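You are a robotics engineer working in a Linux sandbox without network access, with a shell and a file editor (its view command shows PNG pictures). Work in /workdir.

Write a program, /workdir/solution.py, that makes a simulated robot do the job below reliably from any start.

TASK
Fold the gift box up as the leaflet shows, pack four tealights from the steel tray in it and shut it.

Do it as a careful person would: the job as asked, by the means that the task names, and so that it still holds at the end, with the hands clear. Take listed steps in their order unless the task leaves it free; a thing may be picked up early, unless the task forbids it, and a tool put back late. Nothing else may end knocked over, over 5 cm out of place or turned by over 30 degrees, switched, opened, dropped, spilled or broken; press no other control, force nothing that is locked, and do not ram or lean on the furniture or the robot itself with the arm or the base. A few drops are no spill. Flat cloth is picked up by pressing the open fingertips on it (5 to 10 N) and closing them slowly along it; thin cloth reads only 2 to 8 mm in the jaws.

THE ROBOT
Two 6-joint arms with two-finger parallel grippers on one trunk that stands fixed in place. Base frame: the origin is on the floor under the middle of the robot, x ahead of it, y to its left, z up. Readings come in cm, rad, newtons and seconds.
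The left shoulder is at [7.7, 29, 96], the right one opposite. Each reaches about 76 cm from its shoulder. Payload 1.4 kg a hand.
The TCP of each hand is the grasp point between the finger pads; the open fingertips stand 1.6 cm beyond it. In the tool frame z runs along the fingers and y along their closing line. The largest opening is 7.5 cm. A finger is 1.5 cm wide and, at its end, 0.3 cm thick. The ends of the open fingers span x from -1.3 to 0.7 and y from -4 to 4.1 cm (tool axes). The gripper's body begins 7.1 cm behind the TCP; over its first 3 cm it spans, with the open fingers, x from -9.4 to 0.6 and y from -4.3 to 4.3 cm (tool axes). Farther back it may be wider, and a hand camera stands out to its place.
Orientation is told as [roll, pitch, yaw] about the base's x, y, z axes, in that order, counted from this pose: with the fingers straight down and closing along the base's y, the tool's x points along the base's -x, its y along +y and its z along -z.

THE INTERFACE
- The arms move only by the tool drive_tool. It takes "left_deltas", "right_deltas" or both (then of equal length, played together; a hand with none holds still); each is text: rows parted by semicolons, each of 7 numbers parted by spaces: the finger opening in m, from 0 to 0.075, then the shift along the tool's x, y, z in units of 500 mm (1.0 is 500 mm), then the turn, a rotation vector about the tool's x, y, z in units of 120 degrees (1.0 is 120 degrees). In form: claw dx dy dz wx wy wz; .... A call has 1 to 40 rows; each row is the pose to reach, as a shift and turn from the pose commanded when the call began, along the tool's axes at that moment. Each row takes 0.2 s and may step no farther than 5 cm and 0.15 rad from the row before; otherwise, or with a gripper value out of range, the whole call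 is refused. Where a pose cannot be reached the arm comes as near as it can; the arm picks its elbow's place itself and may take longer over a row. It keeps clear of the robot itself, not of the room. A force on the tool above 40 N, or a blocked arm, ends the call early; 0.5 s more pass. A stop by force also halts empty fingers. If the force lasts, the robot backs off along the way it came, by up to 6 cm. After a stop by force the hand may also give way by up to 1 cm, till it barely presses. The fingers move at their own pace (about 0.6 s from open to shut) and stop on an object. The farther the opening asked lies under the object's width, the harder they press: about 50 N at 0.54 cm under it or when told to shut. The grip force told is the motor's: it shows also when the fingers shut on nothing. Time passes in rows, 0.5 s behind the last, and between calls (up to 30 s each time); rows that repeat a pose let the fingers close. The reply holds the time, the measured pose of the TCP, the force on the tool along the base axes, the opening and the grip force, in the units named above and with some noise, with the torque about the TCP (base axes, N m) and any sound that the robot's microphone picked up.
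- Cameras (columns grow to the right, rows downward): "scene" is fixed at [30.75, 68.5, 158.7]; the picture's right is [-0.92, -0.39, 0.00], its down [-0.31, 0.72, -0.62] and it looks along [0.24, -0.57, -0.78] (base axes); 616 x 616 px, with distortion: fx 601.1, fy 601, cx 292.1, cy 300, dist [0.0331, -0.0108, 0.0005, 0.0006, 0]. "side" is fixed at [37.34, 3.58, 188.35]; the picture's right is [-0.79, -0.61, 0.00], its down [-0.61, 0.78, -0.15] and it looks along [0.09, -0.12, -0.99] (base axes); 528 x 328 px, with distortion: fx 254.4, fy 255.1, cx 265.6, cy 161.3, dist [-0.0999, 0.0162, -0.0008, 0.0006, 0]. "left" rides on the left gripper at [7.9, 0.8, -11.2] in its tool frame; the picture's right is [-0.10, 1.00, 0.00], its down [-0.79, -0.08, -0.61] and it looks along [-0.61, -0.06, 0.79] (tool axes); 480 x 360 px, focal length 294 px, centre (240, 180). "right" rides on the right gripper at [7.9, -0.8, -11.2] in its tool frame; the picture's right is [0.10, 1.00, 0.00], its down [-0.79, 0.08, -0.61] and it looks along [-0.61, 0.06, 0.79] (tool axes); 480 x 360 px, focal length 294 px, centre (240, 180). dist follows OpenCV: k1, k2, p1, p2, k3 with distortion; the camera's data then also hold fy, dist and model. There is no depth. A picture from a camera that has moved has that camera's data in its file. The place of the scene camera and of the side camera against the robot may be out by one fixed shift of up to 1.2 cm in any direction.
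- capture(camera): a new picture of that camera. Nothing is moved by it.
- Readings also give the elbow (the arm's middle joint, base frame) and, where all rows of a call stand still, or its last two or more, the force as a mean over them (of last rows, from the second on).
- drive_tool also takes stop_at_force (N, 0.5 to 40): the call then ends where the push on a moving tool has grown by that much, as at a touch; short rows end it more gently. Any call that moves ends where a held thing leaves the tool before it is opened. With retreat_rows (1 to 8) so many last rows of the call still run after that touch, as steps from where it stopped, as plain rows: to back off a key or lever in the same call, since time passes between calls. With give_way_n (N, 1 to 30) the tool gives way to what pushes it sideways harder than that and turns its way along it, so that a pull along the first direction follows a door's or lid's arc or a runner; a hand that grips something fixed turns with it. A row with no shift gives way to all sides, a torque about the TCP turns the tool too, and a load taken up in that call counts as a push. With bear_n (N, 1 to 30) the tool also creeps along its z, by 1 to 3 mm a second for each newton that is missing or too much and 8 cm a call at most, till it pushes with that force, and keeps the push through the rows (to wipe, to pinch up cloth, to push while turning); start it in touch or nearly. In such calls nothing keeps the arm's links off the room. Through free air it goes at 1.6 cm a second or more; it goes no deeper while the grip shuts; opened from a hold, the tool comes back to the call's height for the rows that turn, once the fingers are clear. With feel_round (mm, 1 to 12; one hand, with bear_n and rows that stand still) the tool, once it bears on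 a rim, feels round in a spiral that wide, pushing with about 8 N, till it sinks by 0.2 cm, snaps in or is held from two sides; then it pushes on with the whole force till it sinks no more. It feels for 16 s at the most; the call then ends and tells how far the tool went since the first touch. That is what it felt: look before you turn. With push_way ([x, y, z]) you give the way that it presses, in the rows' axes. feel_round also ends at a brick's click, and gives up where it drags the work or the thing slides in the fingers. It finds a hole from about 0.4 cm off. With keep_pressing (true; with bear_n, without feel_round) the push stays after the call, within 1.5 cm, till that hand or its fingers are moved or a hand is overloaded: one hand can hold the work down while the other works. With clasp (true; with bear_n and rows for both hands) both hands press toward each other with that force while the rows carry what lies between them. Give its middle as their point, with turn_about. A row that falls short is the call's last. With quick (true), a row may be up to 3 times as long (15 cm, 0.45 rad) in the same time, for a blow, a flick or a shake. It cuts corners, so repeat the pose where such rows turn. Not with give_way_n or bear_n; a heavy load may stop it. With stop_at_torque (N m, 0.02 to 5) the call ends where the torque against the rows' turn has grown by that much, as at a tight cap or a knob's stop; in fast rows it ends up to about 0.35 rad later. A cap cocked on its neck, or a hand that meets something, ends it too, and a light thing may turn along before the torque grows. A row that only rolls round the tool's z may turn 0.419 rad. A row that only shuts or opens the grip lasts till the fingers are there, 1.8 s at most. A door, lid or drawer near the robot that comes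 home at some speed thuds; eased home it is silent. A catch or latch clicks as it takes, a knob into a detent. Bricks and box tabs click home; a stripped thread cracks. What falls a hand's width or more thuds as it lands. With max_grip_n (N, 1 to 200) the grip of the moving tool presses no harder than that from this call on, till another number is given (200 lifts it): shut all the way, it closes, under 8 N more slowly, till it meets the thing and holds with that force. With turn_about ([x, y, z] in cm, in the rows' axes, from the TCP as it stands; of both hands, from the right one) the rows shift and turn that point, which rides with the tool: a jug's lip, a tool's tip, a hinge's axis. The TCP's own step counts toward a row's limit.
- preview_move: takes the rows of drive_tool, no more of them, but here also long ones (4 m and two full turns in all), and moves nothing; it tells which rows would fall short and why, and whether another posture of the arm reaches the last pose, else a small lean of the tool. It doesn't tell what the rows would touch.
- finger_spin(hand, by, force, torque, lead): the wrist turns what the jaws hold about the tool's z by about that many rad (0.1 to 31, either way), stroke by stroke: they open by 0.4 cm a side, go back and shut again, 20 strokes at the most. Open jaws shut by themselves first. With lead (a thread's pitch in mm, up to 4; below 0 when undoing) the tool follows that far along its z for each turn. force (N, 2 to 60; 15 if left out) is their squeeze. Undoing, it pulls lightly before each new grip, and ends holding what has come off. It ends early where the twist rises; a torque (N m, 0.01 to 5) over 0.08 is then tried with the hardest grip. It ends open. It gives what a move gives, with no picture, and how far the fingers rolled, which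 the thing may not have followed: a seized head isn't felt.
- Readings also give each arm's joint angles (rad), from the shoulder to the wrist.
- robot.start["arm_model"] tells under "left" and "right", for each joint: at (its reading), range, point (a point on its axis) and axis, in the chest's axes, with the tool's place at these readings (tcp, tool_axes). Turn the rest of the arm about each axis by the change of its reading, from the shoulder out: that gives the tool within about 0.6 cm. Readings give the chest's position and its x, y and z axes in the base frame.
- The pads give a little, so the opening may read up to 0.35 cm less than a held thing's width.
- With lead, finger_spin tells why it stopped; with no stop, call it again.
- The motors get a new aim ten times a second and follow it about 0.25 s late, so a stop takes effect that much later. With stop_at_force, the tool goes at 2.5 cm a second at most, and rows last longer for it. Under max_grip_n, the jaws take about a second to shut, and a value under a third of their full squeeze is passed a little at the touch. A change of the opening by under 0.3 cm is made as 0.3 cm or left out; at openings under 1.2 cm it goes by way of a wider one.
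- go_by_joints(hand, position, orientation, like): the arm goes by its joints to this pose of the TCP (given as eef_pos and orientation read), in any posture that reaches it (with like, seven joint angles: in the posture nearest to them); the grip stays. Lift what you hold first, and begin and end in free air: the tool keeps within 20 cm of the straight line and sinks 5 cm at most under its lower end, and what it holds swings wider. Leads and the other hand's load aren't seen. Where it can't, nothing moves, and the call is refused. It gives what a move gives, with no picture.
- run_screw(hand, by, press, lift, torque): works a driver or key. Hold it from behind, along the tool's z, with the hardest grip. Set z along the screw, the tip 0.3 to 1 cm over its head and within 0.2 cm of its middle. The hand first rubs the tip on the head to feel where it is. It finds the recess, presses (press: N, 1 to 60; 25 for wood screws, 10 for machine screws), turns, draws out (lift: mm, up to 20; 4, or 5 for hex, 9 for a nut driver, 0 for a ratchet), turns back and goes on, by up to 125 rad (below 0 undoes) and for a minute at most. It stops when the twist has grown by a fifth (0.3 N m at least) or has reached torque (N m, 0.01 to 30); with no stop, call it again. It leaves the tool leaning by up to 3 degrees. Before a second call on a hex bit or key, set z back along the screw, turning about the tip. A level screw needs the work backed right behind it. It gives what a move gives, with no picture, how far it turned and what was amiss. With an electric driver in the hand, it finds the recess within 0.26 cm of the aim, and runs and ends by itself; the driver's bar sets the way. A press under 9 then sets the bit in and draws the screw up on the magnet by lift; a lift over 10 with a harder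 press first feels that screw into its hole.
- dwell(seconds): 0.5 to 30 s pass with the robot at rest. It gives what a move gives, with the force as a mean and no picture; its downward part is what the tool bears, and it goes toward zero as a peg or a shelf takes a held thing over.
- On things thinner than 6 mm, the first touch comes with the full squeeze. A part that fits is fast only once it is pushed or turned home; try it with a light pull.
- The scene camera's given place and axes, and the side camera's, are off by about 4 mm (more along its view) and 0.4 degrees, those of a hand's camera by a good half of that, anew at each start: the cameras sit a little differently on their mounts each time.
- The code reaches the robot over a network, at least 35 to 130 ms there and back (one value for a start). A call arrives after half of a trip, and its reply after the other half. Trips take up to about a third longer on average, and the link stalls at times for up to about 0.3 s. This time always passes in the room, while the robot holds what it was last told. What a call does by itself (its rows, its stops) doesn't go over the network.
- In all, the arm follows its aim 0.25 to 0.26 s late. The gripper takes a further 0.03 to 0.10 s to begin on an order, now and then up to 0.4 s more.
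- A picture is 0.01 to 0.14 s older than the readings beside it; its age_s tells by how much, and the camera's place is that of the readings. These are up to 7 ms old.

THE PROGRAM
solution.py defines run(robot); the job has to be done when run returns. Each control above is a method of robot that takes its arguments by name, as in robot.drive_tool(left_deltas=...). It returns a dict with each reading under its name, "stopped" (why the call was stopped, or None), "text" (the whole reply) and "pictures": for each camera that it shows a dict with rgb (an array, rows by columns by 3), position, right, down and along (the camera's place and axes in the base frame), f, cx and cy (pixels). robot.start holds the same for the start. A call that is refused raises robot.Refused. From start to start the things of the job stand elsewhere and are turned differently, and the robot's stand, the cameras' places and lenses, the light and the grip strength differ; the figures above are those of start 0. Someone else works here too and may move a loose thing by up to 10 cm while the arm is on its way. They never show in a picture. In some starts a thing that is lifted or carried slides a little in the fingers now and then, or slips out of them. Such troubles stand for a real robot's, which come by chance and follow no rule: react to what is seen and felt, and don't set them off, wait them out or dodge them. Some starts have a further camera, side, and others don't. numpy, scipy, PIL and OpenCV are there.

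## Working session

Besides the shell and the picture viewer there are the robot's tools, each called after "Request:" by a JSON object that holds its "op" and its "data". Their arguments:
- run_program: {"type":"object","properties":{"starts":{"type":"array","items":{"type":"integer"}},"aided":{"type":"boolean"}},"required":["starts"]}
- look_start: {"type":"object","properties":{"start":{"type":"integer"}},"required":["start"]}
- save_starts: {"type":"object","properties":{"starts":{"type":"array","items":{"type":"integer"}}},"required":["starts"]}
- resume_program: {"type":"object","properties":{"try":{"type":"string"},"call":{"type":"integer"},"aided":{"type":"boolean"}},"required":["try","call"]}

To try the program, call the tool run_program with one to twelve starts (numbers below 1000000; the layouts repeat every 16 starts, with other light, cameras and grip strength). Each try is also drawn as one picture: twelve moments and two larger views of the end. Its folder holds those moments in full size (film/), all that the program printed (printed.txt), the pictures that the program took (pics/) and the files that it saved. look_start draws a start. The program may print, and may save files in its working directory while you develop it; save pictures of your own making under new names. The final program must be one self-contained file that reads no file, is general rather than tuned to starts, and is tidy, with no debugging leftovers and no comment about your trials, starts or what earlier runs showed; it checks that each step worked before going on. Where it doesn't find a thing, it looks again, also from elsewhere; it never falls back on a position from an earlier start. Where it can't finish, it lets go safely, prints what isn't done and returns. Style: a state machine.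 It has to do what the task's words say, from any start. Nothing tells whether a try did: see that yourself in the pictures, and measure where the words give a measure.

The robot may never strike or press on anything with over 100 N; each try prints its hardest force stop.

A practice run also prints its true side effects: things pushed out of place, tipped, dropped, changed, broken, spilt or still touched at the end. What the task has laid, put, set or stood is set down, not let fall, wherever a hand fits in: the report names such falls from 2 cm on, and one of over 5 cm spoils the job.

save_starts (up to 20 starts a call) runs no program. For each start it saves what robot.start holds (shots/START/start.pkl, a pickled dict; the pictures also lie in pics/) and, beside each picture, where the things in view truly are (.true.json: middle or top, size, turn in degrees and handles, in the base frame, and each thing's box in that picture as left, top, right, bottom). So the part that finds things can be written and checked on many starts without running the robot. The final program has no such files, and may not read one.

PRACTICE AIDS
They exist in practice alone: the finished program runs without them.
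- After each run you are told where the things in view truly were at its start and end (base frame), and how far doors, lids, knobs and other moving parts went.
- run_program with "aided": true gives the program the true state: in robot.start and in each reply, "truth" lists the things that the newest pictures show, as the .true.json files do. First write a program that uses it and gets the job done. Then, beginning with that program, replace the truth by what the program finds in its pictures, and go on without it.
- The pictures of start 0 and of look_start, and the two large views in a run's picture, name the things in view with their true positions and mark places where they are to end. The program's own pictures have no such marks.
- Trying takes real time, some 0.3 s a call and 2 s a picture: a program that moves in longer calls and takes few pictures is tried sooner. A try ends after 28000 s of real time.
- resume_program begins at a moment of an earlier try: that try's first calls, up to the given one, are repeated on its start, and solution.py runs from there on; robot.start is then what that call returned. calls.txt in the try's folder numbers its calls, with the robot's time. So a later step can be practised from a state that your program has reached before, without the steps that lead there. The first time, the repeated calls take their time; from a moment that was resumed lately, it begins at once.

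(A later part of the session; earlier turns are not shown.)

```bash
cd /workdir && cat src/e_arms.py && cat dev.py
```

```text
# ---------------------------------------------------------------- moving the arms

STIFFNESS = np.array([80, 80, 80, 12, 10, 10.0])  # of the joints, N m per rad
DEAD_BAND = np.array([0.007, 0.024, 0.0165, 0.021, 0.021, 0.015])  # from their friction, rad
SAG = np.array([0, 0.0045, 0.002, 0, 0, 0])  # under the arm's weight, rad
WRIST = (-4.4, 0, -18.3)  # seen from the fingertips
RIGHT_LIMIT = -38.5  # for the wrist: a wall with a shelf may stand on that side


class Stop:
    """A place on a hand's way: the tip's pose, the opening, and the force to push with
    at a point that lies `aside` along the fingers' closing line."""

    def __init__(self, tip, gap=None, force=(0, 0, 0), speed=2.5, aside=0.0):
        self.tip, self.gap, self.speed = tip, gap, speed
        self.force = np.r_[force, np.cross(aside * tip[:3, 1], force)]


class Arm:
    """Turns ways of the true fingertips into commands that allow for the joints' offsets,
    friction and softness."""

    def __init__(self, hand, chain, belief, reply):
        self.hand, self.chain, self.belief = hand, chain, belief
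        self.read(reply)
        self.restart()

    def restart(self):
        self.command = self.chain.tip(self.joints)
        self.aim, self.lead = self.joints.copy(), np.zeros(6)
        self.gap, self.force, self.extra = self.opening, np.zeros(6), np.zeros(6)

    def read(self, reply):
        self.joints = np.array(reply[self.hand + "_joint angles"])[JOINTS]
        self.opening = reply[self.hand + "_finger_gap"]
        self.squeeze = reply[self.hand + "_grip_force"]

    @property
    def tip(self):
        return self.chain.tip(self.joints + self.belief.offsets(self.hand))

    @property
    def aimed_tip(self):
        return self.chain.tip(self.aim + self.belief.offsets(self.hand))

    def solve(self, tip, near=None):
        """The joint readings at which the true fingertips stand at a pose."""
        offsets = self.belief.offsets(self.hand)
        low, high = self.chain.limits.T + offsets + [[0.06], [-0.06]]
        low[2], high[3] = 0.7 + offsets[2], 1.42 + offsets[3]
        start = self.chain.guess(tip) if near is None else near + offsets
        return self.chain.solve(tip, start, low, high) - offsets

    def posture(self, tip):
        """The true joint angles for a pose, and how far short of it they fall."""
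        q = self.solve(tip) + self.belief.offsets(self.hand)
        distance, angle = apart(tip, self.chain.tip(q))
        return q, distance + 10 * angle

    def bearing(self, point):
        return azimuth(point - self.chain.points[0])

    def radius(self, point):
        return np.linalg.norm((point - self.chain.points[0])[:2])

    def awkwardness(self, *tips):
        total = 0
        for tip in tips:
            q, shortfall = self.posture(tip)
            total += (shortfall + 0.3 * abs(q[5]) + 0.004 * (self.radius(tip[:3, 3]) - 36) ** 2
                      + max(0, RIGHT_LIMIT - apply(tip, WRIST)[1]))
        return total

    def reaching(self, point, lean, offset=shift()):
        """A pose at a point, with the camera toward the shoulder as far as the wrist has room."""
        for turn in range(0, 81, 10):
            tip = pose(attitude(self.bearing(point) - turn, lean), point) @ offset
            if apply(tip, WRIST)[1] > RIGHT_LIMIT:
                break
        return tip

    def viewpoint(self, point, distance):
        """A pose from which the hand's camera sees a point well clear of the fingers."""
        return self.reaching(point, np.clip(3 * (self.radius(point) - 42), 0, 35),
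                             shift(distance * sin(23) - 7.9, 0, 12.8 - distance * cos(23)))

    def steps(self, stops):
        """Joint aims, openings and forces, one for each row."""
        tip, q, gap, force, steps = self.aimed_tip, self.aim, self.gap, self.force, []
        for stop in stops:
            end_gap = gap if stop.gap is None else stop.gap
            distance, angle = apart(tip, stop.tip)
            count = int(np.ceil(max(distance / stop.speed, angle / min(0.13, 0.1 * stop.speed),
                                    abs(end_gap - gap) / 2.5,
                                    np.linalg.norm(stop.force[:3] - force[:3]) / 4, 0.1) - 0.05))
            for i in range(1, count + 1):
                share = i / count
                q = self.solve(between(tip, stop.tip, share), q)
                steps.append((q, gap + share * (end_gap - gap), force + share * (stop.force - force)))
            tip, gap, force = stop.tip, end_gap, stop.force
        return steps

    def command_for(self, q, lead, force):
        torque = self.chain.jacobian(q).T @ (force + self.extra) / 100
        low, high = self.chain.limits.T + [[0.005], [-0.005]]
        return self.chain.tip(np.clip(q + lead - SAG + torque / STIFFNESS, low, high))

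    def commands(self, steps):
        """Lead each joint by its dead band in the way that it has to go."""
        rows, lack = [], (self.aim - self.joints) * (not self.force.any())
        for q, gap, force in steps:
            rate = np.clip((q - self.aim + lack) / 0.003, -1, 1)
            self.lead = rate * DEAD_BAND + (1 - np.abs(rate)) * self.lead * 0.7
            lack = 0.6 * lack
            self.aim, self.gap, self.force = q, gap, force
            rows.append((self.command_for(q, self.lead, force), gap))
        return rows

    def text_for(self, rows):
        """The rows (tip pose, opening) as drive_tool takes them."""
        origin, lines = TIP @ inverse(self.command), []
        for self.command, gap in rows:
            delta = origin @ self.command @ inverse(TIP)
            numbers = np.r_[np.clip(gap, 0, 7.5) / 100, delta[:3, 3] / 50,
                            rotation_vector(delta[:3, :3]) / np.radians(120)]
            lines.append(" ".join(f"{n:.6f}" for n in numbers))
        return "; ".join(lines)

    def insist(self, limit):
        """Push harder from now on, by what would take up the tip's lag."""
        jacobian = self.chain.jacobian(self.joints)[:3]
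        softness = jacobian / STIFFNESS @ jacobian.T / 100
        extra = self.extra[:3] + 0.5 * np.linalg.solve(softness, (self.aimed_tip - self.tip)[:3, 3])
        self.extra[:3] = extra * limit / max(limit, np.linalg.norm(extra))

    def correction(self):
        """A row that takes up what the joints still lack of their aims."""
        lack = self.aim - self.joints
        onward = np.sign(lack) * np.maximum(np.sign(lack) * self.lead + np.abs(lack), DEAD_BAND)
        self.lead = np.where(np.abs(lack) > 0.003, np.clip(onward, -2 * DEAD_BAND, 2 * DEAD_BAND),
                             0.5 * self.lead)
        return [(self.command_for(self.aim, self.lead, self.force), self.gap)]


class Stopped(Failed):
    """A move that the robot cut short."""


class Body:
    """The robot: both arms and the cameras."""

    def __init__(self, robot):
        self.robot = robot
        start = robot.start
        chest = pose(np.array(start["chest axes"]).T, start["chest position"])
        chains = {hand: Chain(start["arm_model"][hand], chest) for hand in HANDS}
        self.belief = Belief(chains)
        self.arms = {hand: Arm(hand, chains[hand], self.belief, start) for hand in HANDS}
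        self.fixed_cameras = [name for name in start["pictures"] if name not in HANDS]

    def call(self, control, **arguments):
        reply = getattr(self.robot, control)(**arguments)
        if "left_joint angles" in reply:
            for arm in self.arms.values():
                arm.read(reply)
        return reply

    def view(self, name):
        picture = self.call("capture", camera=name)["pictures"][name]
        return View(name, picture, {hand: arm.joints for hand, arm in self.arms.items()},
                    {hand: arm.opening for hand, arm in self.arms.items()})

    def wait(self, seconds):
        self.call("dwell", seconds=seconds)

    def play(self, rows, through=True, **options):
        """Send rows (tip pose, opening) for one hand or both, split where they step too far."""
        length = max(len(r) for r in rows.values())
        rows = {hand: r + r[-1:] * (length - len(r)) for hand, r in rows.items()}
        last = {hand: self.arms[hand].command for hand in rows}
        fine = {hand: [] for hand in rows}
        to_tcp = inverse(TIP)
        for i in range(length):
            spans = [apart(last[hand] @ to_tcp, rows[hand][i][0] @ to_tcp) for hand in rows]
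            parts = int(max(max(d / 4.7, a / 0.147) for d, a in spans)) + 1
            for hand in rows:
                tip, gap = rows[hand][i]
                fine[hand] += [(between(last[hand], tip, (k + 1) / parts), gap) for k in range(parts)]
                last[hand] = tip
        done, count = 0, len(next(iter(fine.values())))
        while done < count:
            reply = self.call("drive_tool", **options, **{
                hand + "_deltas": self.arms[hand].text_for(fine[hand][done:done + 40])
                for hand in fine})
            stop = reply["stopped"] or ""
            shortfalls = [float(cm) + 10 * float(rad) for cm, rad in
                          re.findall(r"short by ([\d.]+) cm and ([\d.]+) rad", reply["text"])]
            if through and "held thing left" in stop:
                done += int(re.search(r"row (\d+)", stop)[1])
            elif stop or max(shortfalls, default=0) > 3:
                for hand in fine:
                    self.arms[hand].restart()
                raise Stopped(stop or "out of reach")
            else:
                done += 40
            if stop or shortfalls:  # the robot now counts from where the hands stand
                for hand in fine:
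                    self.arms[hand].command = self.arms[hand].chain.tip(self.arms[hand].joints)
                if stop or done < count:
                    return self.play({hand: fine[hand][min(done, count - 1):] for hand in fine}, through, **options)

    def move(self, hand, *stops, **options):
        self.move_both({hand: stops}, **options)

    def move_both(self, ways, **options):
        self.play({hand: self.arms[hand].commands(self.arms[hand].steps(stops))
                   for hand, stops in ways.items()}, **options)

    def trace(self, hand, *ways, limit=4):
        """Go along one list of stops after the other, pushing harder where the hand lags."""
        arm = self.arms[hand]
        for stops in ways:
            self.move(hand, *stops)
            arm.insist(limit)
        arm.extra = np.zeros(6)

    def grip(self, hand, gap, force=200):
        """Move the fingers alone, and wait until they are there."""
        arm = self.arms[hand]
        arm.gap = gap
        self.play({hand: [(arm.command, gap)]}, max_grip_n=force)

    def settle(self, hand, tolerance=0.25, tries=2):
        """Bring a hand that is in free air to where it was sent."""
        arm = self.arms[hand]
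        for _ in range(tries):
            if apart(arm.tip, arm.aimed_tip)[0] < tolerance:
                break
            self.play({hand: arm.correction()})

    def swing(self, hand, tip):
        """Go by the joints; this also makes the robot's own aim known again."""
        arm = self.arms[hand]
        q = arm.solve(tip)
        command = arm.chain.tip(q)
        tcp = command @ inverse(TIP)
        angles = Rotation.from_matrix(tcp[:3, :3] @ FINGERS_DOWN).as_euler("xyz")
        reply = self.call("go_by_joints", hand=hand, position=tcp[:3, 3].tolist(),
                          orientation=angles.tolist(), like=np.insert(q, 2, 0).tolist())
        if reply["stopped"]:
            arm.restart()
            raise Stopped(reply["stopped"])
        arm.command, arm.aim = command, q
        arm.lead, arm.force, arm.extra = np.zeros((3, 6))


OUTER, MIDDLE, INNER = -1, 0, 1  # of the two fingers, across a crease


class Section:
    """A hand that works in the upright plane across a crease, its fingers closing in that plane:
    x runs inward from the crease, z up from the table."""

    def __init__(self, arm, hinge, along=0.0, samples=((0, 0), (0, -35))):
        """`samples` are pairs of x and lean that the hand will have to reach."""
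        self.arm, self.hinge, self.along = arm, hinge, along
        costs = {}
        for self.yaw in (90, -90):
            costs[self.yaw] = arm.awkwardness(*[self.stop((x, 1), lean).tip for x, lean in samples])
        self.yaw = min(costs, key=costs.get)
        self.awkwardness = costs[self.yaw]

    @property
    def frame(self):
        panel = PANELS[self.hinge]
        inward = np.cross(panel.axis, [0, 0, 1])
        origin = panel.pivot * [1, 1, 0] + np.abs(panel.axis) * self.along
        return self.arm.belief.box @ pose(rz(azimuth(inward)), origin)

    @property
    def sense(self):
        return -np.sign(self.yaw)

    def stop(self, point, lean=0.0, finger=MIDDLE, gap=0.0, force=(0, 0), speed=2.5,
             opening=None, share=1.0):
        """One finger at a point, the hand leaning outward. `opening` is asked for instead of
        `gap` to squeeze; with a `share` under 1 the other finger bears part of the force."""
        x, z = np.asarray(point) - finger * gap / 2 * np.array([cos(lean), sin(lean)])
        frame = self.frame
        tip = frame @ pose(ry(-lean) @ attitude(self.yaw), (x, 0, z))
        return Stop(tip, gap if opening is None else opening, frame[:3, :3] @ [force[0], 0, force[1]],
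                    speed, finger * self.sense * share * gap / 2)

    def where(self, finger):
        """Where a finger has got to."""
        tip = inverse(self.frame) @ self.arm.tip
        return apply(tip, (0, finger * self.sense * self.arm.opening / 2, 0))[[0, 2]]
"""Development wrapper (not part of the solution)."""
import glob, pickle, os, sys, time, traceback
SRC=''.join(open(f).read() for f in sorted(glob.glob('/workdir/src/*.py')))
START=int(os.getcwd().split('start')[-1]) if 'start' in os.getcwd() else -1
ALL=os.path.abspath('all.py') if START>=0 else '/workdir/v/all.py'
open(ALL,'w').write(SRC)
exec(compile(SRC,ALL,'exec'),globals())
np.set_printoptions(linewidth=220,suppress=True,precision=2)
TRUE={'front wall':'front','wall top':'rim','inner wall':'inner','back wall':'back','lid':'lid','lid flap':'flap','right side':'side+','left side':'side-','right front ear':'front ear+','left front ear':'front ear-','right back ear':'back ear+','left back ear':'back ear-','right lid wing':'wing+','left lid wing':'wing-'}
def short(n): return n.replace('front ear','fe').replace('back ear','be').replace('side','s').replace('wing','w').replace('front','fr').replace('inner','in').replace('back','bk').replace('flap','fl')
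def where(k=3):
    st=[f.name for f in traceback.extract_stack() if f.filename==ALL and f.name not in('run','call','play','move','move_both','trace','steps','view')]
    return '/'.join(st[-k:])
class Enough(BaseException): pass
class Spy:
    """Wraps the robot: counts calls, keeps the truth."""
    def __init__(s,robot,n=0):
        s.r=robot; s.start=robot.start; s.Refused=robot.Refused; s.n=n; s.truth={}; s.lights=[]; s.last=robot.start; s.job=None; s.before={}
        s.trace=open('trace.txt','w',buffering=1); s.note(robot.start); s.picture=None
    def note(s,r):
        if 't' in r: s.last=r
        for t in r.get('truth') or []: s.truth[t['name']]=dict(t,n=s.n)
        if r.get('truth'): s.lights=[t for t in r['truth'] if t['name']=='tealight']
        txt=[l for l in r.get('text','').split('\n') if l.strip() and not l.startswith(('t:','left_','right_','chest','truth')) and 'so far' not in l and 'picture' not in l and 'joints allow' not in l and l.strip()!='taken']
        if txt or r.get('stopped'): print('   [%d] %s !!'%(s.n,where(2)),[t[:170].replace('; the commanded pose is now the measured one','') for t in txt] or r.get('stopped'))
    def __getattr__(s,k):
        def f(**a):
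            s.n+=1; r=getattr(s.r,k)(**a); s.note(r)
            if k=='capture': s.picture=r['pictures'][a['camera']]
            elif s.job is not None:
                line='[%d] %.0f %s'%(s.n,s.last['t'],where(2))+('' if k=='drive_tool' else ' '+k[:5]); I=inverse(s.job.belief.box); g=lambda v:','.join('%.1f'%x for x in v)
                line=line.replace('press_down','pd').replace('fold_up/','')
                for h in HANDS:
                    if h+'_deltas' in a or a.get('hand')==h:
                        arm=s.job.arms[h]; arm.read(r); p=(I@arm.tip)[:3,3]; d=(I@arm.aimed_tip)[:3,3]
                        line+=' %s %s err %s g%.1f N%.0f F%.0f'%(h[0],g(p),g(p-d),arm.opening,arm.squeeze,np.linalg.norm(r[h+'_force']))
                now=s.now(); ch=' '.join('%s=%.0f'%(short(h),v) for h,v in now.items() if abs(v-s.before.get(h,0))>0.9); s.before.update({h:v for h,v in now.items() if abs(v-s.before.get(h,0))>0.9})
                b=s.box(); print(line,'|',ch,*(['|',b] if b!=s.before.get('box') else []),file=s.trace); s.before['box']=b
            return r
        return f
    def now(s): return {TRUE[n[9:]]:t['now'] for n,t in sorted(s.truth.items()) if 'now' in t and n[9:] in TRUE}
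    def fresh(s,h): return any(TRUE.get(n[9:])==h and t['n']==s.n for n,t in s.truth.items())
    def box(s):
        b=s.truth.get('gift box'); return '' if not b else '%.1f %.1f %.0f'%(*b['centre'][:2],b['yaw'])+(' tilt %s'%b['tilt'] if b['tilt'] else '')
def draw(belief,view,k=1):
    im=cv2.resize(view.rgb[:,:,::-1],None,fx=k,fy=k,interpolation=cv2.INTER_CUBIC).copy()
    e,idx,_,noise=belief.edge_rows(view)
    if len(idx):
        off,ok=view.find_edges(*e,4); ok&=np.abs(off)<0.6*noise+0.6
        for a,c,o in zip(e[0],e[2],ok): cv2.circle(im,tuple(((a+.5)*k*8).astype(int)-4),9,[(0,160,0),(255,0,0),(0,255,255),(255,255,0)][c] if o else (0,0,255),-1,cv2.LINE_AA,3)
    return im
def compare(b,now,box,said=None,fresh=lambda h:True):
    out=''
    if box: out='box %.1f %.1f %.0f z%.1f |'%(*(b.x[:2]-box['centre'][:2]),wrap(np.degrees(b.x[2])-box['yaw']),b.table-74)
    for h,a in b.angles.items():
        t=now.get(h); bad=t is not None and fresh(h) and abs(a-t)>(6 if h not in('rim','inner') else 15)
        if (bad or abs(a-(said or {}).get(h,0))>4):
            out+=' %s=%.0f~%.0f'%(short(h),a,b.doubt(h))+('' if t is None else '(%.0f%s)'%(t,'' if fresh(h) else '?'))+'*'*int(bad)
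            if said is not None: said[h]=a
    return out
_see,_fit,_view=Belief.see,Belief.fit,Body.view
SAID={}; SPY=None; FITS=[]
def fit(self,view):
    r=_fit(self,view); FITS.append((r[0].sum(),r[1].sum())); return r
def see(self,view):
    if SPY is None: return _see(self,view)
    os.makedirs('looks',exist_ok=True); FITS.clear(); spy=SPY; n=view.n
    pickle.dump(dict(name=view.name,picture=view.picture,joints=view.joints,gaps=view.gaps,belief={k:v for k,v in self.__dict__.items()},now=view.now,fresh=view.fresh,box=spy.truth.get('gift box'),where=where(4),lights=spy.lights),open('looks/%03d.pkl'%n,'wb'))
    t=time.process_time(); ok=_see(self,view); best=max(FITS,key=lambda f:f[0]-.6*f[1])
    cv2.imwrite('looks/%03d.jpg'%n,draw(self,view))
    print('[%d] %s %s %d/%d x%d%s'%(n,where(2).replace('/look',''),view.name[0:2],*best,len(FITS),'' if ok else ' LOST'),compare(self,view.now,spy.truth.get('gift box'),SAID,lambda h:h in view.fresh))
    return ok
def view(self,name):
    v=_view(self,name); v.n=SPY.n; v.picture=SPY.picture; v.now=SPY.now(); v.fresh=[h for h in HINGES if SPY.fresh(h)]; return v
Belief.see,Belief.fit,Body.view=see,fit,view
_tray=find_tray
def find_tray(view,camera,near,table):
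    m=_tray(view,camera,near,table); t=SPY.truth.get('steel tray') if SPY else None
    if SPY:
        os.makedirs('looks',exist_ok=True); pickle.dump(dict(name=view.name,picture=view.picture,camera=camera,near=near,table=table,tray=t),open('looks/tray%03d.pkl'%view.n,'wb'))
        print('[%d] tray'%SPY.n,None if m is None else '%.1f %.1f %.0f'%(*m[:2,3],azimuth(m[:,0])),'true',t and (t['centre'][:2],t['yaw']))
    return m
_lights=Hands.tealights
def tealights(self,view,height=None):
    L=_lights(self,view,height); T=[np.array(t['centre']) for t in SPY.lights]
    os.makedirs('looks',exist_ok=True); pickle.dump(dict(name=view.name,picture=view.picture,camera=self.belief.camera(view)[0],height=height,table=self.belief.table,lights=SPY.lights),open('looks/lights%03d.pkl'%view.n,'wb'))
    print('[%d] %s lights %d/%d'%(SPY.n,where(1),len(L),len(T)),*['%.1f,%.1f'%tuple(min((p-t for t in T),key=lambda d:np.linalg.norm(d[:2]))[:2]) for p in L if T]); return L
Hands.tealights=tealights
def checkpoint(job,name):
    r=job.robot; job.robot=None; os.makedirs('cp',exist_ok=True)
    pickle.dump((job,name,r.n,r.truth),open('cp/%03d_%s.pkl'%(r.n,name),'wb')); job.robot=r
def restore(path,robot):
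    global SPY
    job,name,n,truth=pickle.load(open(path,'rb')); SPY=job.robot=Spy(robot,n); SPY.truth={**truth,**SPY.truth}; SPY.job=job
    for k,v in Job(SPY).__dict__.items(): job.__dict__.setdefault(k,v)
    return job,name
def drive(job,state,until=None,troubles=3,limit=2500,repeats=4):
    """The solution's own loop, with a log."""
    spy=job.robot; trouble=None; visits=Counter(); t0=time.time()
    try:
        while state is not None and state.__name__!=until:
            name=state.__name__; visits[name]+=1
            if visits[name]>repeats+5*(name=='pack') or spy.last['t']>limit: print('ENOUGH in',name); break
            try:
                if trouble is not None: job.recover(trouble)
                checkpoint(job,name); print('== %s (call %d, t %.0f, real %.0f)'%(name,spy.n,spy.last['t'],time.time()-t0))
                state,trouble=state(),None
            except (Failed,spy.Refused) as e:
                trouble=e; troubles-=1; print('TROUBLE',type(e).__name__,e,'in','/'.join(f.name for f in traceback.extract_tb(e.__traceback__)[1:4]))
                if troubles<0: break
        if state is not None and trouble is None: checkpoint(job,state.__name__)
    except Exception: traceback.print_exc(file=sys.stdout)
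    print('END',state and state.__name__,'call',spy.n,'t %.0f real %.0f'%(spy.last['t'],time.time()-t0),' '.join('%s=%.0f'%(short(h),v) for h,v in spy.now().items()),'|',spy.box())
def begin(robot):
    global SPY
    SPY=Spy(robot); job=SPY.job=Job(SPY); return job
if START>=0: sys.stdout=open('log.txt','w',buffering=1)
```

```bash
cd /workdir && cat src/b_box.py src/h_job.py
```

```text
# ---------------------------------------------------------------- the box's cut
# Box frame: origin under the middle of the floor, y toward the lid, z up.
# Panels of the +x side end in "+", their mirror images in "-".

CARD = 0.26
HALF_WIDTH, HALF_LENGTH, EAR_CREASE = 8.15, 8.65, 8.32
WALL, RIM, INNER_WALL, LID, FLAP, WING = 4.77, 0.68, 4.68, 16.3, 3.83, 4.01


class Panel:
    """A convex piece of card, hinged on its parent; the outline lies in the flat blank."""

    def __init__(self, parent, pivot, axis, outline):
        self.parent = parent
        self.pivot = np.array([*pivot, CARD / 2])
        self.axis = np.array([*axis, 0.0])
        outline = np.array(outline, float)
        self.corners = np.c_[outline, np.zeros(len(outline))]
        sides = np.roll(outline, -1, 0) - outline
        outward = np.c_[sides[:, 1], -sides[:, 0], np.zeros(len(sides))]
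        self.normals = np.vstack([outward, [0, 0, 1], [0, 0, -1]])
        self.levels = np.r_[(outward[:, :2] * outline).sum(1), CARD, 0]
        samples, tangents = [], []
        for corner, side in zip(outline, sides):
            length = np.linalg.norm(side)
            count = max(1, int(length / 0.55))
            samples += [[*(corner + side * (i + 0.5) / count), 0] for i in range(count)]
            tangents += [[*(side / length), 0]] * count
        self.samples, self.tangents = np.array(samples), np.array(tangents)
        self.on_crease = (np.abs(np.cross(self.samples - self.pivot, self.axis)[:, 2]) < 1e-6) & bool(parent)


def cut_blank():
    def mirror(outline):
        return [(-x, y) for x, y in outline][::-1]

    def whole(half):
        return half + mirror(half)

    panels = {
        "floor": Panel(None, (0, 0), (1, 0), whole([(8.15, -8.65), (8.15, 8.65)])),
        "front": Panel("floor", (0, -8.65), (-1, 0), whole([(8.2, -13.42), (8.2, -8.65)])),
        "rim": Panel("front", (0, -13.42), (-1, 0), whole([(7.9, -14.1), (8.1, -13.42)])),
        "inner": Panel("rim", (0, -14.1), (-1, 0), whole([(7.55, -18.78), (7.85, -14.1)])),
        "back": Panel("floor", (0, 8.65), (1, 0), whole([(8.15, 8.65), (8.15, 13.42)])),
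        "lid": Panel("back", (0, 13.42), (1, 0), whole([(7.65, 13.42), (7.65, 29.72)])),
        "flap": Panel("lid", (0, 29.72), (1, 0), whole([(7.1, 29.72), (6.0, 33.55)])),
    }
    for s, tag in ((1, "+"), (-1, "-")):
        sided = list if s > 0 else mirror
        panels["side" + tag] = Panel("floor", (8.15 * s, 0), (0, -s), sided(
            [(8.15, -8.32), (12.9, -8.32), (12.9, 8.32), (8.15, 8.32)]))
        panels["front ear" + tag] = Panel("side" + tag, (0, -8.32), (-1, 0), sided(
            [(8.4, -14.3), (11.65, -14.3), (12.7, -12.3), (12.7, -8.32), (8.4, -8.32)]))
        panels["back ear" + tag] = Panel("side" + tag, (0, 8.32), (1, 0), sided(
            [(8.45, 8.32), (12.72, 8.32), (12.72, 11.9), (11.66, 13.78), (8.45, 13.78)]))
        panels["wing" + tag] = Panel("lid", (7.65 * s, 0), (0, -s), sided(
            [(7.65, 13.9), (8.95, 14.5), (10.0, 15.6), (10.85, 16.8), (11.66, 18.3),
             (11.66, 27.4), (7.65, 28.8)]))
    return panels


PANELS = cut_blank()
NAMES = list(PANELS)
HINGES = NAMES[1:]


def hangs_on(name, hinge):
    while name is not None and name != hinge:
        name = PANELS[name].parent
    return name is not None


PARENTS = np.array([NAMES.index(panel.parent or "floor") for panel in PANELS.values()])
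MOVES_WITH = np.array([[hangs_on(name, hinge) for hinge in HINGES] for name in NAMES], float)


def panel_poses(box, angles):
    poses = {}
    for name, panel in PANELS.items():
        if panel.parent is None:
            poses[name] = box
        else:
            fold = turn_about(panel.axis * np.radians(angles.get(name, 0.0)), panel.pivot)
            poses[name] = poses[panel.parent] @ fold
    return poses


def first_hits(poses, origin, directions):
    """For each ray the index of the first panel that it meets (or -1), and how far off."""
    depth, index = np.full(len(directions), 1e9), np.full(len(directions), -1)
    for i, (name, panel) in enumerate(PANELS.items()):
        local = inverse(poses[name])
        rate = directions @ local[:3, :3].T @ panel.normals.T
        rate[np.abs(rate) < 1e-9] = 1e-9
        crossing = (panel.levels - panel.normals @ apply(local, origin)) / rate
        enters = np.where(rate < 0, crossing, 0).max(1)
        leaves = np.where(rate > 0, crossing, 1e9).min(1)
        nearer = (enters < leaves) & (enters < depth)
        depth[nearer], index[nearer] = enters[nearer], i
    return index, depth


def heading(degrees):
    """In the upright plane across a crease (x inward, z up): where a panel folded so far points."""
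    return np.array([-cos(degrees), sin(degrees)])


def on_panels(folds, lengths, off=CARD / 2):
    """In that plane: the end of a row of panels, moved `off` the last one's outer face."""
    total = np.cumsum(folds)
    return [0, CARD / 2] + heading(total) @ lengths + off * heading(total[-1] - 90)


def on_inner_wall(front, roll, along, off=CARD / 2):
    return on_panels([front, 0.55 * roll, 0.45 * roll], [WALL, RIM, along], off)


def on_lid(back, lid, along, off=CARD / 2):
    return on_panels([back, lid], [WALL, along], off)


# ---------------------------------------------------------------- the state machine

SIDES, WINGS = ("side+", "side-"), ("wing+", "wing-")
PLACES = [np.array([x, y, WAX]) for y in (-2.7, 3.5) for x in (-3.1, 3.1)]  # in the box's frame
TRAY_ASIDE = -39.5  # the y at which the tray is clear of the blank
VISITS = 12  # of one state, before the job is given up


class Job(Hands):
    """Each state is a method that does what the belief shows to be lacking, and returns the next."""

    def __init__(self, robot):
        super().__init__(robot)
        self.goal = self.front_hand = self.lid_hand = None
        self.place = self.front_stop = None

    # -- helpers

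    def survey(self, turn):
        """Look over the table with all cameras until two of them agree on the box."""
        belief = self.belief
        for x, y in ((42, 22), (46, 36), (36, 16)):
            for hand, sign in zip(HANDS, (1, -1)):
                self.rise(hand)
                self.parked.discard(hand)
                self.swing(hand, self.arms[hand].viewpoint(np.array([x, sign * y, belief.table]), 45))
            views = [self.view(name) for name in (*self.fixed_cameras, *HANDS)]
            belief.expect_box(belief.search(views, 36, turn), 1.5, 3)
            if sum(belief.see(view) for view in views) >= 2:
                return views
        raise Lost("the box is not to be seen")

    def recover(self, trouble):
        for hand in HANDS:
            if not self.holds_tealight(hand):
                self.let_go(hand)
        self.belief.expect_shift(0.6, 2)
        place, self.work_place = self.work_place, None
        try:
            if isinstance(trouble, Lost):
                self.survey(32)
            if place is not None and not self.box_is_at(place):
                self.carry(place)
        finally:
            self.work_place = place

    def raise_side(self, hinges, enough=79):
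        cut = min((Section(arm, hinge, along) for arm in self.arms.values() for hinge in hinges
                   for along in (-4, 0, 4)), key=lambda cut: cut.awkwardness + 0.05 * abs(cut.along))
        self.fold_up(cut, WALL, enough, seconds=4)

    def work_at(self, place):
        self.work_place = None
        if not self.box_is_at(place):
            self.carry(place)
        if not self.box_is_at(place):
            raise Failed("the box has not come to its place")
        self.work_place = place

    def hold_for_front(self):
        if self.lid_hand not in self.holding:
            arm = self.arms[self.front_hand]
            cut = Section(arm, "front")
            busy = [self.ear_stop(arm, "front ear" + tag, fold) for tag in "+-" for fold in (0, 90, 150)]
            busy += [cut.stop((-6, 3), -30), cut.stop((0, 1.5)), self.sweep_stop(cut, 83, 113)]
            self.hold_floor(self.lid_hand, [stop.tip for stop in busy])

    def lights_in_box(self):
        """The tealights that show when the right hand looks into the box, in the box's frame."""
        self.approach("right", self.arms["right"].viewpoint(self.belief.box[:3, 3], 35), 7)
        view = self.look("right")
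        return [apply(inverse(self.belief.box), point) for point in self.tealights(view)]

    def spare_tealight(self):
        """One that stands outside the box: in the tray, or wherever it has got to."""
        box, tray = self.belief.box, self.tray[:3, 3]
        for point in (tray, tray + (0, 12, 0), (tray + box[:3, 3]) / 2, box[:3, 3] - (0, 10, 0),
                      tray - (10, 0, 0), tray + (8, 0, 0)):
            self.approach("right", self.arms["right"].viewpoint(point, 36), 7)
            lights = [light for light in self.tealights(self.view("right"))
                      if np.abs(apply(inverse(box), light)[:2]).max() > HALF_LENGTH]
            if lights:
                return min(lights, key=self.arms["right"].radius)
        raise Failed("no more tealights are to be seen")

    def lid_is_shut(self):
        back, lid = self.back_angles()
        return back > 80 and back + lid > 173

    # -- states

    def find_things(self):
        belief = self.belief
        self.park("right")
        views = self.survey(180)
        lights = [light for view in views for light in view.find_tealights(belief.camera(view)[0], belief.table + WAX)]
        self.tray = shift(*np.median(lights, 0)) if lights else shift(belief.box[0, 3], -22, belief.table)
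        # The box is worked on between the arms, its lid to one side, no farther out than the blank lay.
        lid_right = belief.box[1, 1] < 0
        self.front_hand, self.lid_hand = HANDS if lid_right else HANDS[::-1]
        ahead = np.concatenate([apply(belief.box, panel.corners)[:, 0] for panel in PANELS.values()])
        x = np.clip(min(ahead.min() + 9, ahead.max() - 10.5), 36.7, 41.5)
        self.goal = pose(rz(180 * lid_right), (x, 6 if lid_right else -4.5, belief.table))
        return self.move_tray_aside

    def move_tray_aside(self):
        self.locate_tray("right")
        x, _, z = self.tray[:3, 3]
        aside = pose(rz(90 * round(azimuth(self.tray[:, 0]) / 90)), (np.clip(x, 39, 45), TRAY_ASIDE, z))
        if self.tray[1, 3] + TRAY_HALF * np.abs(self.tray[1, :2]).sum() < TRAY_ASIDE + TRAY_HALF + 1.5:
            return self.raise_first_side
        self.slide_tray("right", aside)
        return self.move_tray_aside

    def raise_first_side(self):
        """Far enough to serve as a handle."""
        self.raise_side([hinge for hinge in SIDES if self.belief.angles[hinge] > 8] or SIDES, 55)
        return self.raise_far_side

    def raise_far_side(self):
        hinge = max(SIDES, key=lambda hinge: side_of(hinge) * self.goal[0, 0])
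        if self.belief.angles[hinge] < 77:
            self.work_at(shift(y=22 - self.goal[1, 3]) @ self.goal)
            self.raise_side([hinge])
        return self.raise_near_side

    def raise_near_side(self):
        self.work_at(self.goal)
        for hinge in SIDES:
            if self.belief.angles[hinge] < 77:
                self.raise_side([hinge])
        return self.fold_front_ears

    def fold_front_ears(self):
        self.hold_for_front()
        for tag in "+-":
            if self.belief.angles["front ear" + tag] < 70:
                self.fold_ear(self.front_hand, "front ear" + tag, 70)
        for hinge in SIDES:
            if self.belief.angles[hinge] < 78:
                self.right_wall(self.front_hand, hinge)
                return self.fold_front_ears
        return self.raise_front_wall

    def raise_front_wall(self):
        if self.front_angles()[0] > 25:
            return self.roll_front_wall
        self.hold_for_front()
        self.sweep_front(self.front_hand)
        return self.raise_front_wall

    def roll_front_wall(self):
        front, roll = self.front_angles()
        if front > 82 and roll > 165:
            return self.fold_back_ears
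        self.hold_for_front()
        self.tuck_front(self.front_hand)
        return self.roll_front_wall

    def fold_back_ears(self):
        self.holding.discard(self.lid_hand)
        self.hold_front(self.front_hand)
        for tag in "+-":
            if self.belief.angles["back ear" + tag] < 76:
                self.fold_ear(self.lid_hand, "back ear" + tag, 76)
        self.let_go(self.front_hand)
        return self.raise_wings

    def raise_wings(self):
        for hinge in WINGS:
            if self.belief.angles[hinge] < 86:
                self.fold_up(Section(self.arms[self.lid_hand], hinge, 22.5), WING, 86, seconds=4)
        return self.raise_flap

    def raise_flap(self):
        # Only the spring of this crease keeps the lid shut, so it is not laid over.
        self.fold_up(Section(self.arms[self.lid_hand], "flap"), FLAP, 44)
        return self.pack

    def pack(self):
        if not self.holds_tealight("right"):
            lights = [p for p in self.lights_in_box() if np.abs(p[:2]).max() < HALF_LENGTH]
            if len(lights) >= 4:
                return self.raise_lid
            rooms = [min([np.linalg.norm(p - place) for p in lights] + [5.6]) for place in PLACES]
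            self.place = PLACES[int(np.argmax(rooms))]
            self.take_tealight("right", self.spare_tealight())
        self.set_tealight("right", self.place)
        return self.pack

    def raise_lid(self):
        back, lid = self.back_angles()
        if back > 33:
            return self.shut_lid
        if self.front_hand not in self.holding:
            self.front_stop = self.stop_front(self.front_hand)
        if on_lid(back, lid, LID)[1] < 1.5:
            self.lift_by_wing(self.lid_hand)
        else:
            self.sweep_lid(self.lid_hand)
        return self.raise_lid

    def shut_lid(self):
        if self.lid_is_shut():
            return self.make_room
        if self.front_hand not in self.holding:
            self.front_stop = self.stop_front(self.front_hand)
            self.approach(self.lid_hand, self.lid_section(self.lid_hand).stop((-21, 22), 15).tip, 7.5)
            self.look(self.lid_hand)
        self.close_lid(self.lid_hand, self.front_stop)
        return self.shut_lid

    def make_room(self):
        self.work_place = None
        if self.tray_home is None:
            return self.check
        edge = self.tray_home[1, 3] + TRAY_HALF * np.abs(self.tray_home[1, :2]).sum()
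        lack = edge + 2 + HALF_LENGTH - self.belief.box[1, 3]
        if lack < 0:
            return self.return_tray
        self.push_box("right", lack + 2)
        return self.make_room

    def return_tray(self):
        self.locate_tray("right")
        distance, angle = apart(self.tray, self.tray_home)
        if distance < 2.5 and np.degrees(angle) < 12:
            return self.check
        self.slide_tray("right", self.tray_home)
        return self.return_tray

    def check(self):
        for hand in HANDS:
            self.park(hand)
        return None


def run(robot):
    job = Job(robot)
    state, trouble, visits = job.find_things, None, Counter()
    while state is not None:
        visits[state] += 1
        if visits[state] > VISITS:
            print(f"Not done: {state.__name__.replace('_', ' ')} and what follows ({trouble}).")
            return
        try:
            if trouble is not None:
                job.recover(trouble)
            state, trouble = state(), None
        except (Failed, robot.Refused) as error:
            trouble = error
    print("Done.")
```

```bash
cd /workdir && ls runs | tail -12; ls runs/072_start*/cp; grep -n "^def \|^    def " old/ex2.py | tr '\n' ' ' | cut -c1-3000; cat ed.py lg.py tr.sh
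```

```text
069_start5
070_start0
070_start2
070_start5
070_start8
071_start0
071_start2
071_start5
071_start8
072_start2
072_start5
072_start8
runs/072_start2/cp:
000_find_things.pkl
007_move_tray_aside.pkl
024_move_tray_aside.pkl
028_raise_first_side.pkl
096_raise_first_side.pkl
108_raise_first_side.pkl
118_raise_far_side.pkl

runs/072_start5/cp:
000_find_things.pkl
007_move_tray_aside.pkl
024_move_tray_aside.pkl
027_raise_first_side.pkl
083_raise_first_side.pkl
094_raise_first_side.pkl

runs/072_start8/cp:
000_find_things.pkl
007_move_tray_aside.pkl
024_move_tray_aside.pkl
027_raise_first_side.pkl
110_raise_first_side.pkl
126_raise_first_side.pkl
136_raise_far_side.pkl
4:    def __init__(s,b): s.b=b; s.be=b.belief; s.spy=b.robot 5:    def ang(s,name): 7:    def tot(s,name): return s.ang('rim')+s.ang('inner') if name in('rim','inner') else s.ang(name) 8:    def cheat(s,shift=0.7): 12:    def goto(s,H,name,along): 15:    def pinch(s,H,name,along,r,yaw,d=None,tmax=30,end=None,N=16,P=30,hold=0,top=None,step=1): 57:    def park(s,H): 61:    def hold(s,H,xy,att,P=15,see=True): 69:    def unhold(s,H): 72:def leaning(yaw,toward,lean): return rz(toward)@ry(lean)@rz(-toward)@attitude(yaw) 73:def spheres_of(arm,tip,near=None): 76:def gap_between(A,B): return (np.linalg.norm(A[0][:,None]-B[0],axis=2)-A[1][:,None]-B[1]).min() 77:def card_points(be,angles=None): 79:def choose_hold(b,H,places,others,cards): 90:def hold_at(x,H,T,P=22): 94:def flatten(s,H,name,along,r,yaw,target,d=5.2,t1=28,N=25,P=26,hold=0): 99:    def S(t,g,P,share=1.0,gap=None,v=1.0): 101:    def state(): 104:    def txt(): 109:    def gap(A,t): 119:def carry(s,H,name,goal,along=0): 127:def ear_way(b,H,name,box=None): 130:    def at(A,off=0,z=1.2): 138:def trace(b,H,stops,limit=4,gain=0.5,tag=''): 143:def ear(s,H,name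,end=155,air=False): 153:def u(A): return np.array([-cos(A),sin(A)]) 154:def chain_point(th,phi,s,off=0.13): 156:def nudge(s,H,name,along=-2,to=0.5): 162:    def __init__(s,b,H): 164:    def F(s,t,xz,g=0): return s.C@pose(ry(-t)@attitude(s.yaw),[xz[0]+g/2*cos(t),0,xz[1]+g/2*sin(t)]) 165:    def outer(s,t,xz,g,f=(0,0),v=1.5): return Stop(s.F(t,xz,g),g,s.C[:3,:3]@[f[0],0,f[1]],v,-s.side*g/2) 166:    def inner(s,t,xz,g,f=(0,0),v=1.5): return Stop(s.F(t,xz,-g),g,s.C[:3,:3]@[f[0],0,f[1]],v,s.side*g/2) 167:def rake(x,H,r): 169:    def edge(th,phi): return chain_point(th,phi,4.68)-1.1*u(125)-[0.3,0] 181:def tuck(x,H,r,S=3.6): 183:    def st(th,phi,t,f=0,extra=0,lift=0): 194:def grip_front(x,H,X=0): 197:def ear_b(x,H,name,end=166,lead=2.85,z=3.0,rad=2.9): 200:    def at(e,off=0,up=0,out=0.7): 210:def easy_yaw(a,places,yaws): 211:    def cost(y): 217:def ear_c(x,H,name,end=160,z=3.2,rad=3.0): 221:    def at(e,off=0,up=0): 231:def drag_tray(x,goal): 237:def ear_p(x,H,name,end=162,z=3.2,rad=3.0,g=4): 241:    def at(e,off=0,up=0): 251:def move_box(x,H,goal): 254:def raise_panel(x,H,name,along,r,target,want): 264:def lid_point(th,phi,s,off=0.13): return [0,0.13]+4.77*u(th)+s*u(th+phi)+off*u(th+phi-90) 266:    def __init__(s,b,H): 268:def lift_lid(x,H): 270:    def at(A,g,back=0): 277:def shut_lid(x,H,O): 292:def pack(x,H): 294:    def lights(v,h=2.1): return v.find_tealights(be.camera(v)[0],be.table+h) 295:    def at(p,h,back=0,g=7,v=2.5,lean=None): 311:def front_stop(x,O,z=3.0): 314:def shut_lid(x,H,O): 327:def lift_by_wing(x,H,name): 329:    def at(A,g,back=0,rel=0.33): 338:def shut_lid(x,H,O): 357:def unfold(x,H,name,A,z=2.3): 362:def shut_lid(x,H,O): 380:def shut_lid(x,H,O): 390:    def on_flap(ph,F,rad=2.8,off=0,push=0,v=1.2): 407:def raise_lid(x,H): 415:def shut_lid(x,H,O,s=6.3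): 418:    def on_lid(th,ph,off=0,F=1.0,v=1.5): 427:    def flap(ph,F,rad): 
def sub(path,old,new,count=1):
    path='/workdir/'+(path if '.' in path else 'src/'+{'a':'a_geometry','b':'b_box','c':'c_pictures','d':'d_belief','e':'e_arms','f':'f_folding','g':'g_packing','h':'h_job'}[path]+'.py')
    s=open(path).read(); assert old in s,(path,old[:80]); open(path,'w').write(s.replace(old,new,count))
def swap(path,start,end,new):
    path='/workdir/'+(path if '.' in path else 'src/'+{'a':'a_geometry','b':'b_box','c':'c_pictures','d':'d_belief','e':'e_arms','f':'f_folding','g':'g_packing','h':'h_job'}[path]+'.py')
    s=open(path).read(); a=s.index(start); b=len(s) if end is None else s.index(end,a+1); open(path,'w').write(s[:a]+new+s[b:])
"""lg.py RUN [from-state] : compact logs"""
import sys,glob,re
run=sys.argv[1]; pat=sys.argv[2] if len(sys.argv)>2 else '.'
for d in sorted(glob.glob('/workdir/runs/%s*'%run),key=lambda d:int(d.split('start')[-1])):
    print('\n#####',d.split('/')[-1],end=''); on=pat=='.'
    for l in open(d+'/log.txt'):
        l=l.rstrip()
        if l.startswith('==') and re.search(pat,l): on=True
        if not on and not re.search('TROUBLE|END|Error|!!|ENOUGH',l): continue
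        m=re.match(r'\[(\d+)\] (\S+) (\w\w) (\d+)/(\d+) x(\d+)( LOST)? box (\S+) (\S+) (\S+) z(\S+) \|(.*)',l)
        if m:
            bad=max(abs(float(m[8])),abs(float(m[9])))>3 or abs(float(m[10]))>2 or abs(float(m[11]))>0.6
            if 'survey' in l and not m[7] and not m[12].strip(): continue
            if not (m[12].strip() or bad or m[7]): continue
            l=' %s %s%s%s%s'%(m[1],m[2].split('/')[-1],m[7] or '',' box %s %s %s z%s'%m.group(8,9,10,11) if bad else '',re.sub(r'~[0-3]\(','(',m[12]))
        if re.match(r'\[\d+\] tray \d',l): continue
        l=re.sub(r', real \d+','',l).replace(' hand out of reach, approached as far as the arm can','').replace(' (the readings are from after the stop)','').replace('; the commanded pose is now the measured one','')
        l=re.sub(r'== (\w+) \(call (\d+), t \d+\)',r'==\1 \2:',l)[:200]
        if l.startswith('TROUBLE Stopped'): l='TROUBLE Stopped'
        print(('' if l.startswith(' ') and '!!' not in l else '\n')+l.replace(' fold_up',''),end=';' if l.startswith(' ') else '')
#!/bin/bash
# tr.sh run_dir from to [grep -v pattern]
awk -v a=$2 -v b=$3 '{n=substr($1,2)+0; if(n>=a&&n<=b) print}' /workdir/runs/$1/trace.txt | grep -vE "${4:-settle|go_by}" | sed 's/^\[\([0-9]*\)\] [0-9]* /\1 /; s/ | *$//' | cut -c1-150
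```

```bash
cd /workdir && sed -n 15,56p old/ex2.py; python lg.py 072 raise_first; ./tr.sh 072_start8 136 175
```

```text
    def pinch(s,H,name,along,r,yaw,d=None,tmax=30,end=None,N=16,P=30,hold=0,top=None,step=1):
        b=s.b; a=b.arms[H]; be=s.be; spy=s.spy
        C=crease_frame(be,name,along)
        b.move(H,Stop(C@pose(attitude(yaw,0),[-1,0,8]),7.5)); s.cheat(); look(b,H)
        C=crease_frame(be,name,along); a0=max(0,s.tot(name))
        dmax=7.0-r*cos(a0)-(0.3 if a0>5 else 0); d=dmax if d is None else min(d,dmax)
        side=np.sign((attitude(yaw)[:,1])[0]); t0=0
        def S(t,g,P,share=1.0,gap=None,v=1.0):
            return Stop(C@pose(ry(t+t0)@attitude(yaw,0),[d-g/2*cos(t),0,0.26+g/2*sin(t)]),gap,[0,0,-P],v,side*g/2*share)
        def state():
            m=inverse(C)@a.tip; y=m[:3,1]*side
            return -np.degrees(np.arcsin(y[2])),m[:3,3]+y*a.opening/2
        def txt():
            t,p=state(); return '%.0f(g%.1f t%.0f x%.1f)'%(s.tot(name),a.opening,t,p[0])
        b.move(H,Stop(C@pose(attitude(yaw,0),[d-3.75,0,1]),7.5)); b.settle(H)
        b.move(H,S(-2,7.5,0,v=0.7),S(-2,7.5,20,0)); print('%s yaw %d a0 %.0f d %.2f: down %s'%(name,yaw,a0,d,txt()),end=' ')
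        t0=state()[0]+2; g0=d+r*cos(a0); sh=0.4 if a0<5 else 0.9
        rows=a.commands(a.steps([S(-2,7.5,26,sh)]))
        rows+=[(q[0],max(0,g0-2.0)) for q in a.commands(a.steps([S(-2,g0,26,sh)]*5))]
        b.play({H:rows},max_grip_n=N); a.gap=g0-2; print('catch',txt(),end=' ')
        if a0<5: d=a.opening-r
        ov=r*sin(a0)
        def geom(A):
            x,z=d+r*cos(A),r*sin(A); c=np.hypot(x,z)
            return np.degrees(np.arctan2(z,x)-np.arcsin(ov/c))-2*max(0,1-(A-a0)/30),np.sqrt(c*c-ov*ov)
        path=[]
        for A in np.arange(a0,top or 120,5):
            t,g=geom(A)
            if t>tmax: break
            path.append((t,g))
            if A-t>65: break
        if end is not None:
            t,g=path[-1]; gend=max(0.25,d*cos(t)+r*cos(end-t)+0.26)
            for gg in np.linspace(g,gend,7)[1:]: path.append((t,gg))
        for i in range(0,len(path),step):
            try: b.move(H,*[S(t,g,P,gap=max(0,g-2,path[-1][1]-0.3 if end else 0),v=0.6) for t,g in path[i:i+step]]); print(txt(),end=' ')
            except Stopped: t,g=state()[0],a.opening; hold=0; break
            t,g=path[min(i+step,len(path))-1]
        for h in range(hold if a.opening<g+0.6 else 0): b.wait(15); print('hold',txt(),end=' ')
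        a.gap=a.opening; b.move(H,S(t,6.5,P*0.6,gap=6.5,v=0.5),S(t,6.5,0))
        m=S(t,6.5,0); m.tip=m.tip@pose(place=(0,0,-5)); b.move(H,m,Stop(C@pose(attitude(yaw,0),[-1,0,9]),7.5))
        b.view(H); print('\n   -> rest',spy.angles(),spy.box())

##### 072_start2
==raise_first_side 28: 48 s+=7(10); 54 s+=21(23); 62 s+=29(28); 76 s+=34(33); 83 s+=39(37);
   [94]/pinch !! ['stopped in row 16 (left hand): the force on the tool passed its limit at 40 N'];
TROUBLE Stopped
==raise_first_side 96:
   [105]/pinch !! ["left: row 14 (row 14: the arm would meet the robot's body; short by 0.5 cm and 0.017 rad)"];
   [106] pinch/release !! ["left: row 1 (row 1: the arm would meet the robot's body; short by 4.4 cm and 0.087 rad)"];
TROUBLE Stopped
   [108] let_go/rise !! ["left: row 1 (row 1: the arm would meet the robot's body; short by 1.1 cm and 0.035 rad)"];
==raise_first_side 108:
   [116]/pinch !! ["left: row 11 (row 11: the arm would meet the robot's body; short by 0.3 cm and 0.017 rad)"];
   [117] pinch/release !! ["left: row 1 (row 1: the arm would meet the robot's body; short by 2.2 cm and 0.017 rad)"]; 118 s+=57(62);
==raise_far_side 118: 122 carry LOST s+=57(37)*;
TROUBLE Lost the box is not where it was in raise_far_side/work_at/carry
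END raise_far_side call 122 t 184 real 283 bk=-0 fr=0 in=-0 be-=0 fe-=0 w-=0 s-=-0 lid=0 fl=0 be+=0 fe+=-0 w+=0 s+=37 rim=-0 | 20.0 18.1 -11
##### 072_start5
==raise_first_side 27: 38 s-=7(10); 44 s-=12(10); 63 s-=23(24); 70 s-=31(29);
   [81] pinch/press_down !! ['stopped in row 8 (left hand): the force on the tool passed its limit at 40 N'];
TROUBLE Stopped
==raise_first_side 83:
   [92]/pinch !! ['stopped in row 14 (left hand): the force on the tool passed its limit at 40 N'];
TROUBLE Stopped
==raise_first_side 94:
   [103]/pinch !! ["left: row 14 (row 14: the arm would meet the robot's body; short by 0.4 cm and 0.035 rad)"];
   [104] pinch/release !! ["left: row 1 (row 1: the arm would meet the robot's body; short by 3.0 cm and 0.087 rad)"];
TROUBLE Stopped
END raise_first_side call 104 t 160 real 240 bk=0 fr=0 in=-0 be-=0 fe-=-0 w-=0 s-=59 lid=-0 fl=0 be+=0 fe+=-0 w+=0 s+=0 rim=-0 | 23.0 33.9 -158
##### 072_start8
==raise_first_side 27: 79 s+=10(13); 87 s+=19(18); 94 s+=23(23); 108 s+=35(32);
TROUBLE Failed the side+ does not stay up in raise_first_side/raise_side/fold_up
==raise_first_side 110:
   [124]/pinch !! ['stopped in row 10 (left hand): the force on the tool passed its limit at 40 N'];
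TROUBLE Stopped
==raise_first_side 126: 136 s+=60(58);
==raise_far_side 136: 159 s-=15(15); 222 s-=20(22);
TROUBLE Failed the box has left its place in raise_far_side/raise_side/fold_up
END raise_far_side call 230 t 389 real 573 bk=-0 fr=0 in=0 be-=1 fe-=0 w-=0 s-=22 lid=0 fl=0 be+=0 fe+=-0 w+=0 s+=57 rim=-0 | 35.8 20.9 -178137 approach/rise l 8.2,0.2,11.2 err -0.6,0.1,0.2 g7.3 N0 F4
139 carry/approach l 8.0,4.1,10.1 err -0.1,0.1,0.1 g4.0 N0 F3
141 work_at/carry l 9.4,3.7,1.6 err 0.4,-0.3,0.0 g4.0 N0 F4
144 carry/grip l 8.9,4.2,1.9 err -0.1,0.2,0.3 g0.2 N35 F1 |  | 46.3 35.1 -156
145 work_at/carry l 20.0,9.1,1.9 err 0.1,-0.1,0.0 g0.2 N35 F3 | s+=59 | 40.8 22.9 180 tilt 1
146 work_at/carry l 8.0,5.0,11.8 err -0.7,0.6,0.9 g4.0 N0 F4 | s+=58 | 41.5 22.5 -179
150 raise_side/fold_up l -9.0,-0.0,9.0 err 0.2,-0.0,0.5 g7.5 N0 F2
152 nick/pd l -10.4,0.2,1.7 err -0.3,0.2,0.6 g7.5 N0 F8
155 nick/pd l -10.2,0.2,-0.1 err -0.1,0.2,0.4 g7.5 N0 F11
156 nick l -10.6,0.1,-0.3 err -0.4,0.1,0.0 g4.7 N6 F19 |  | 41.9 22.5 -179
157 nick l -9.8,0.3,1.1 err 0.1,0.3,-0.0 g4.4 N8 F16 | s-=40 | 41.8 22.5 -179
158 nick/release l -10.5,0.2,8.9 err -1.4,0.2,0.4 g7.5 N0 F7 | s-=15 | 42.0 22.5 -179
160 pinch/pd l -9.7,-0.2,2.9 err 0.2,-0.2,0.3 g7.5 N0 F2
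163 pinch/pd l -9.8,0.1,-0.0 err 0.1,0.1,0.4 g7.5 N0 F10
164 pinch l -9.5,0.2,-0.0 err -0.1,0.2,-0.0 g6.4 N6 F16
165 pinch l -8.7,0.3,1.3 err -0.3,0.3,-0.1 g4.9 N0 F13 | s-=16 | 41.4 22.4 -179
166 pinch/release l -9.3,0.1,8.9 err -0.2,0.1,0.4 g7.5 N0 F9
168 pinch/pd l -9.4,-0.1,3.2 err 0.5,-0.1,0.4 g7.5 N0 F2
171 pinch/pd l -9.6,0.0,-0.0 err 0.3,0.0,0.3 g7.5 N0 F11
172 pinch l -9.2,0.1,-0.1 err 0.0,0.1,-0.0 g6.5 N8 F16 |  | 41.5 22.4 -179
173 pinch l -8.4,0.2,1.2 err -0.2,0.2,-0.1 g5.1 N0 F13 |  | 40.7 22.2 -179
174 pinch/release l -10.8,0.3,8.9 err -1.6,0.3,0.4 g7.2 N0 F6 |  | 40.8 22.2 -179
```

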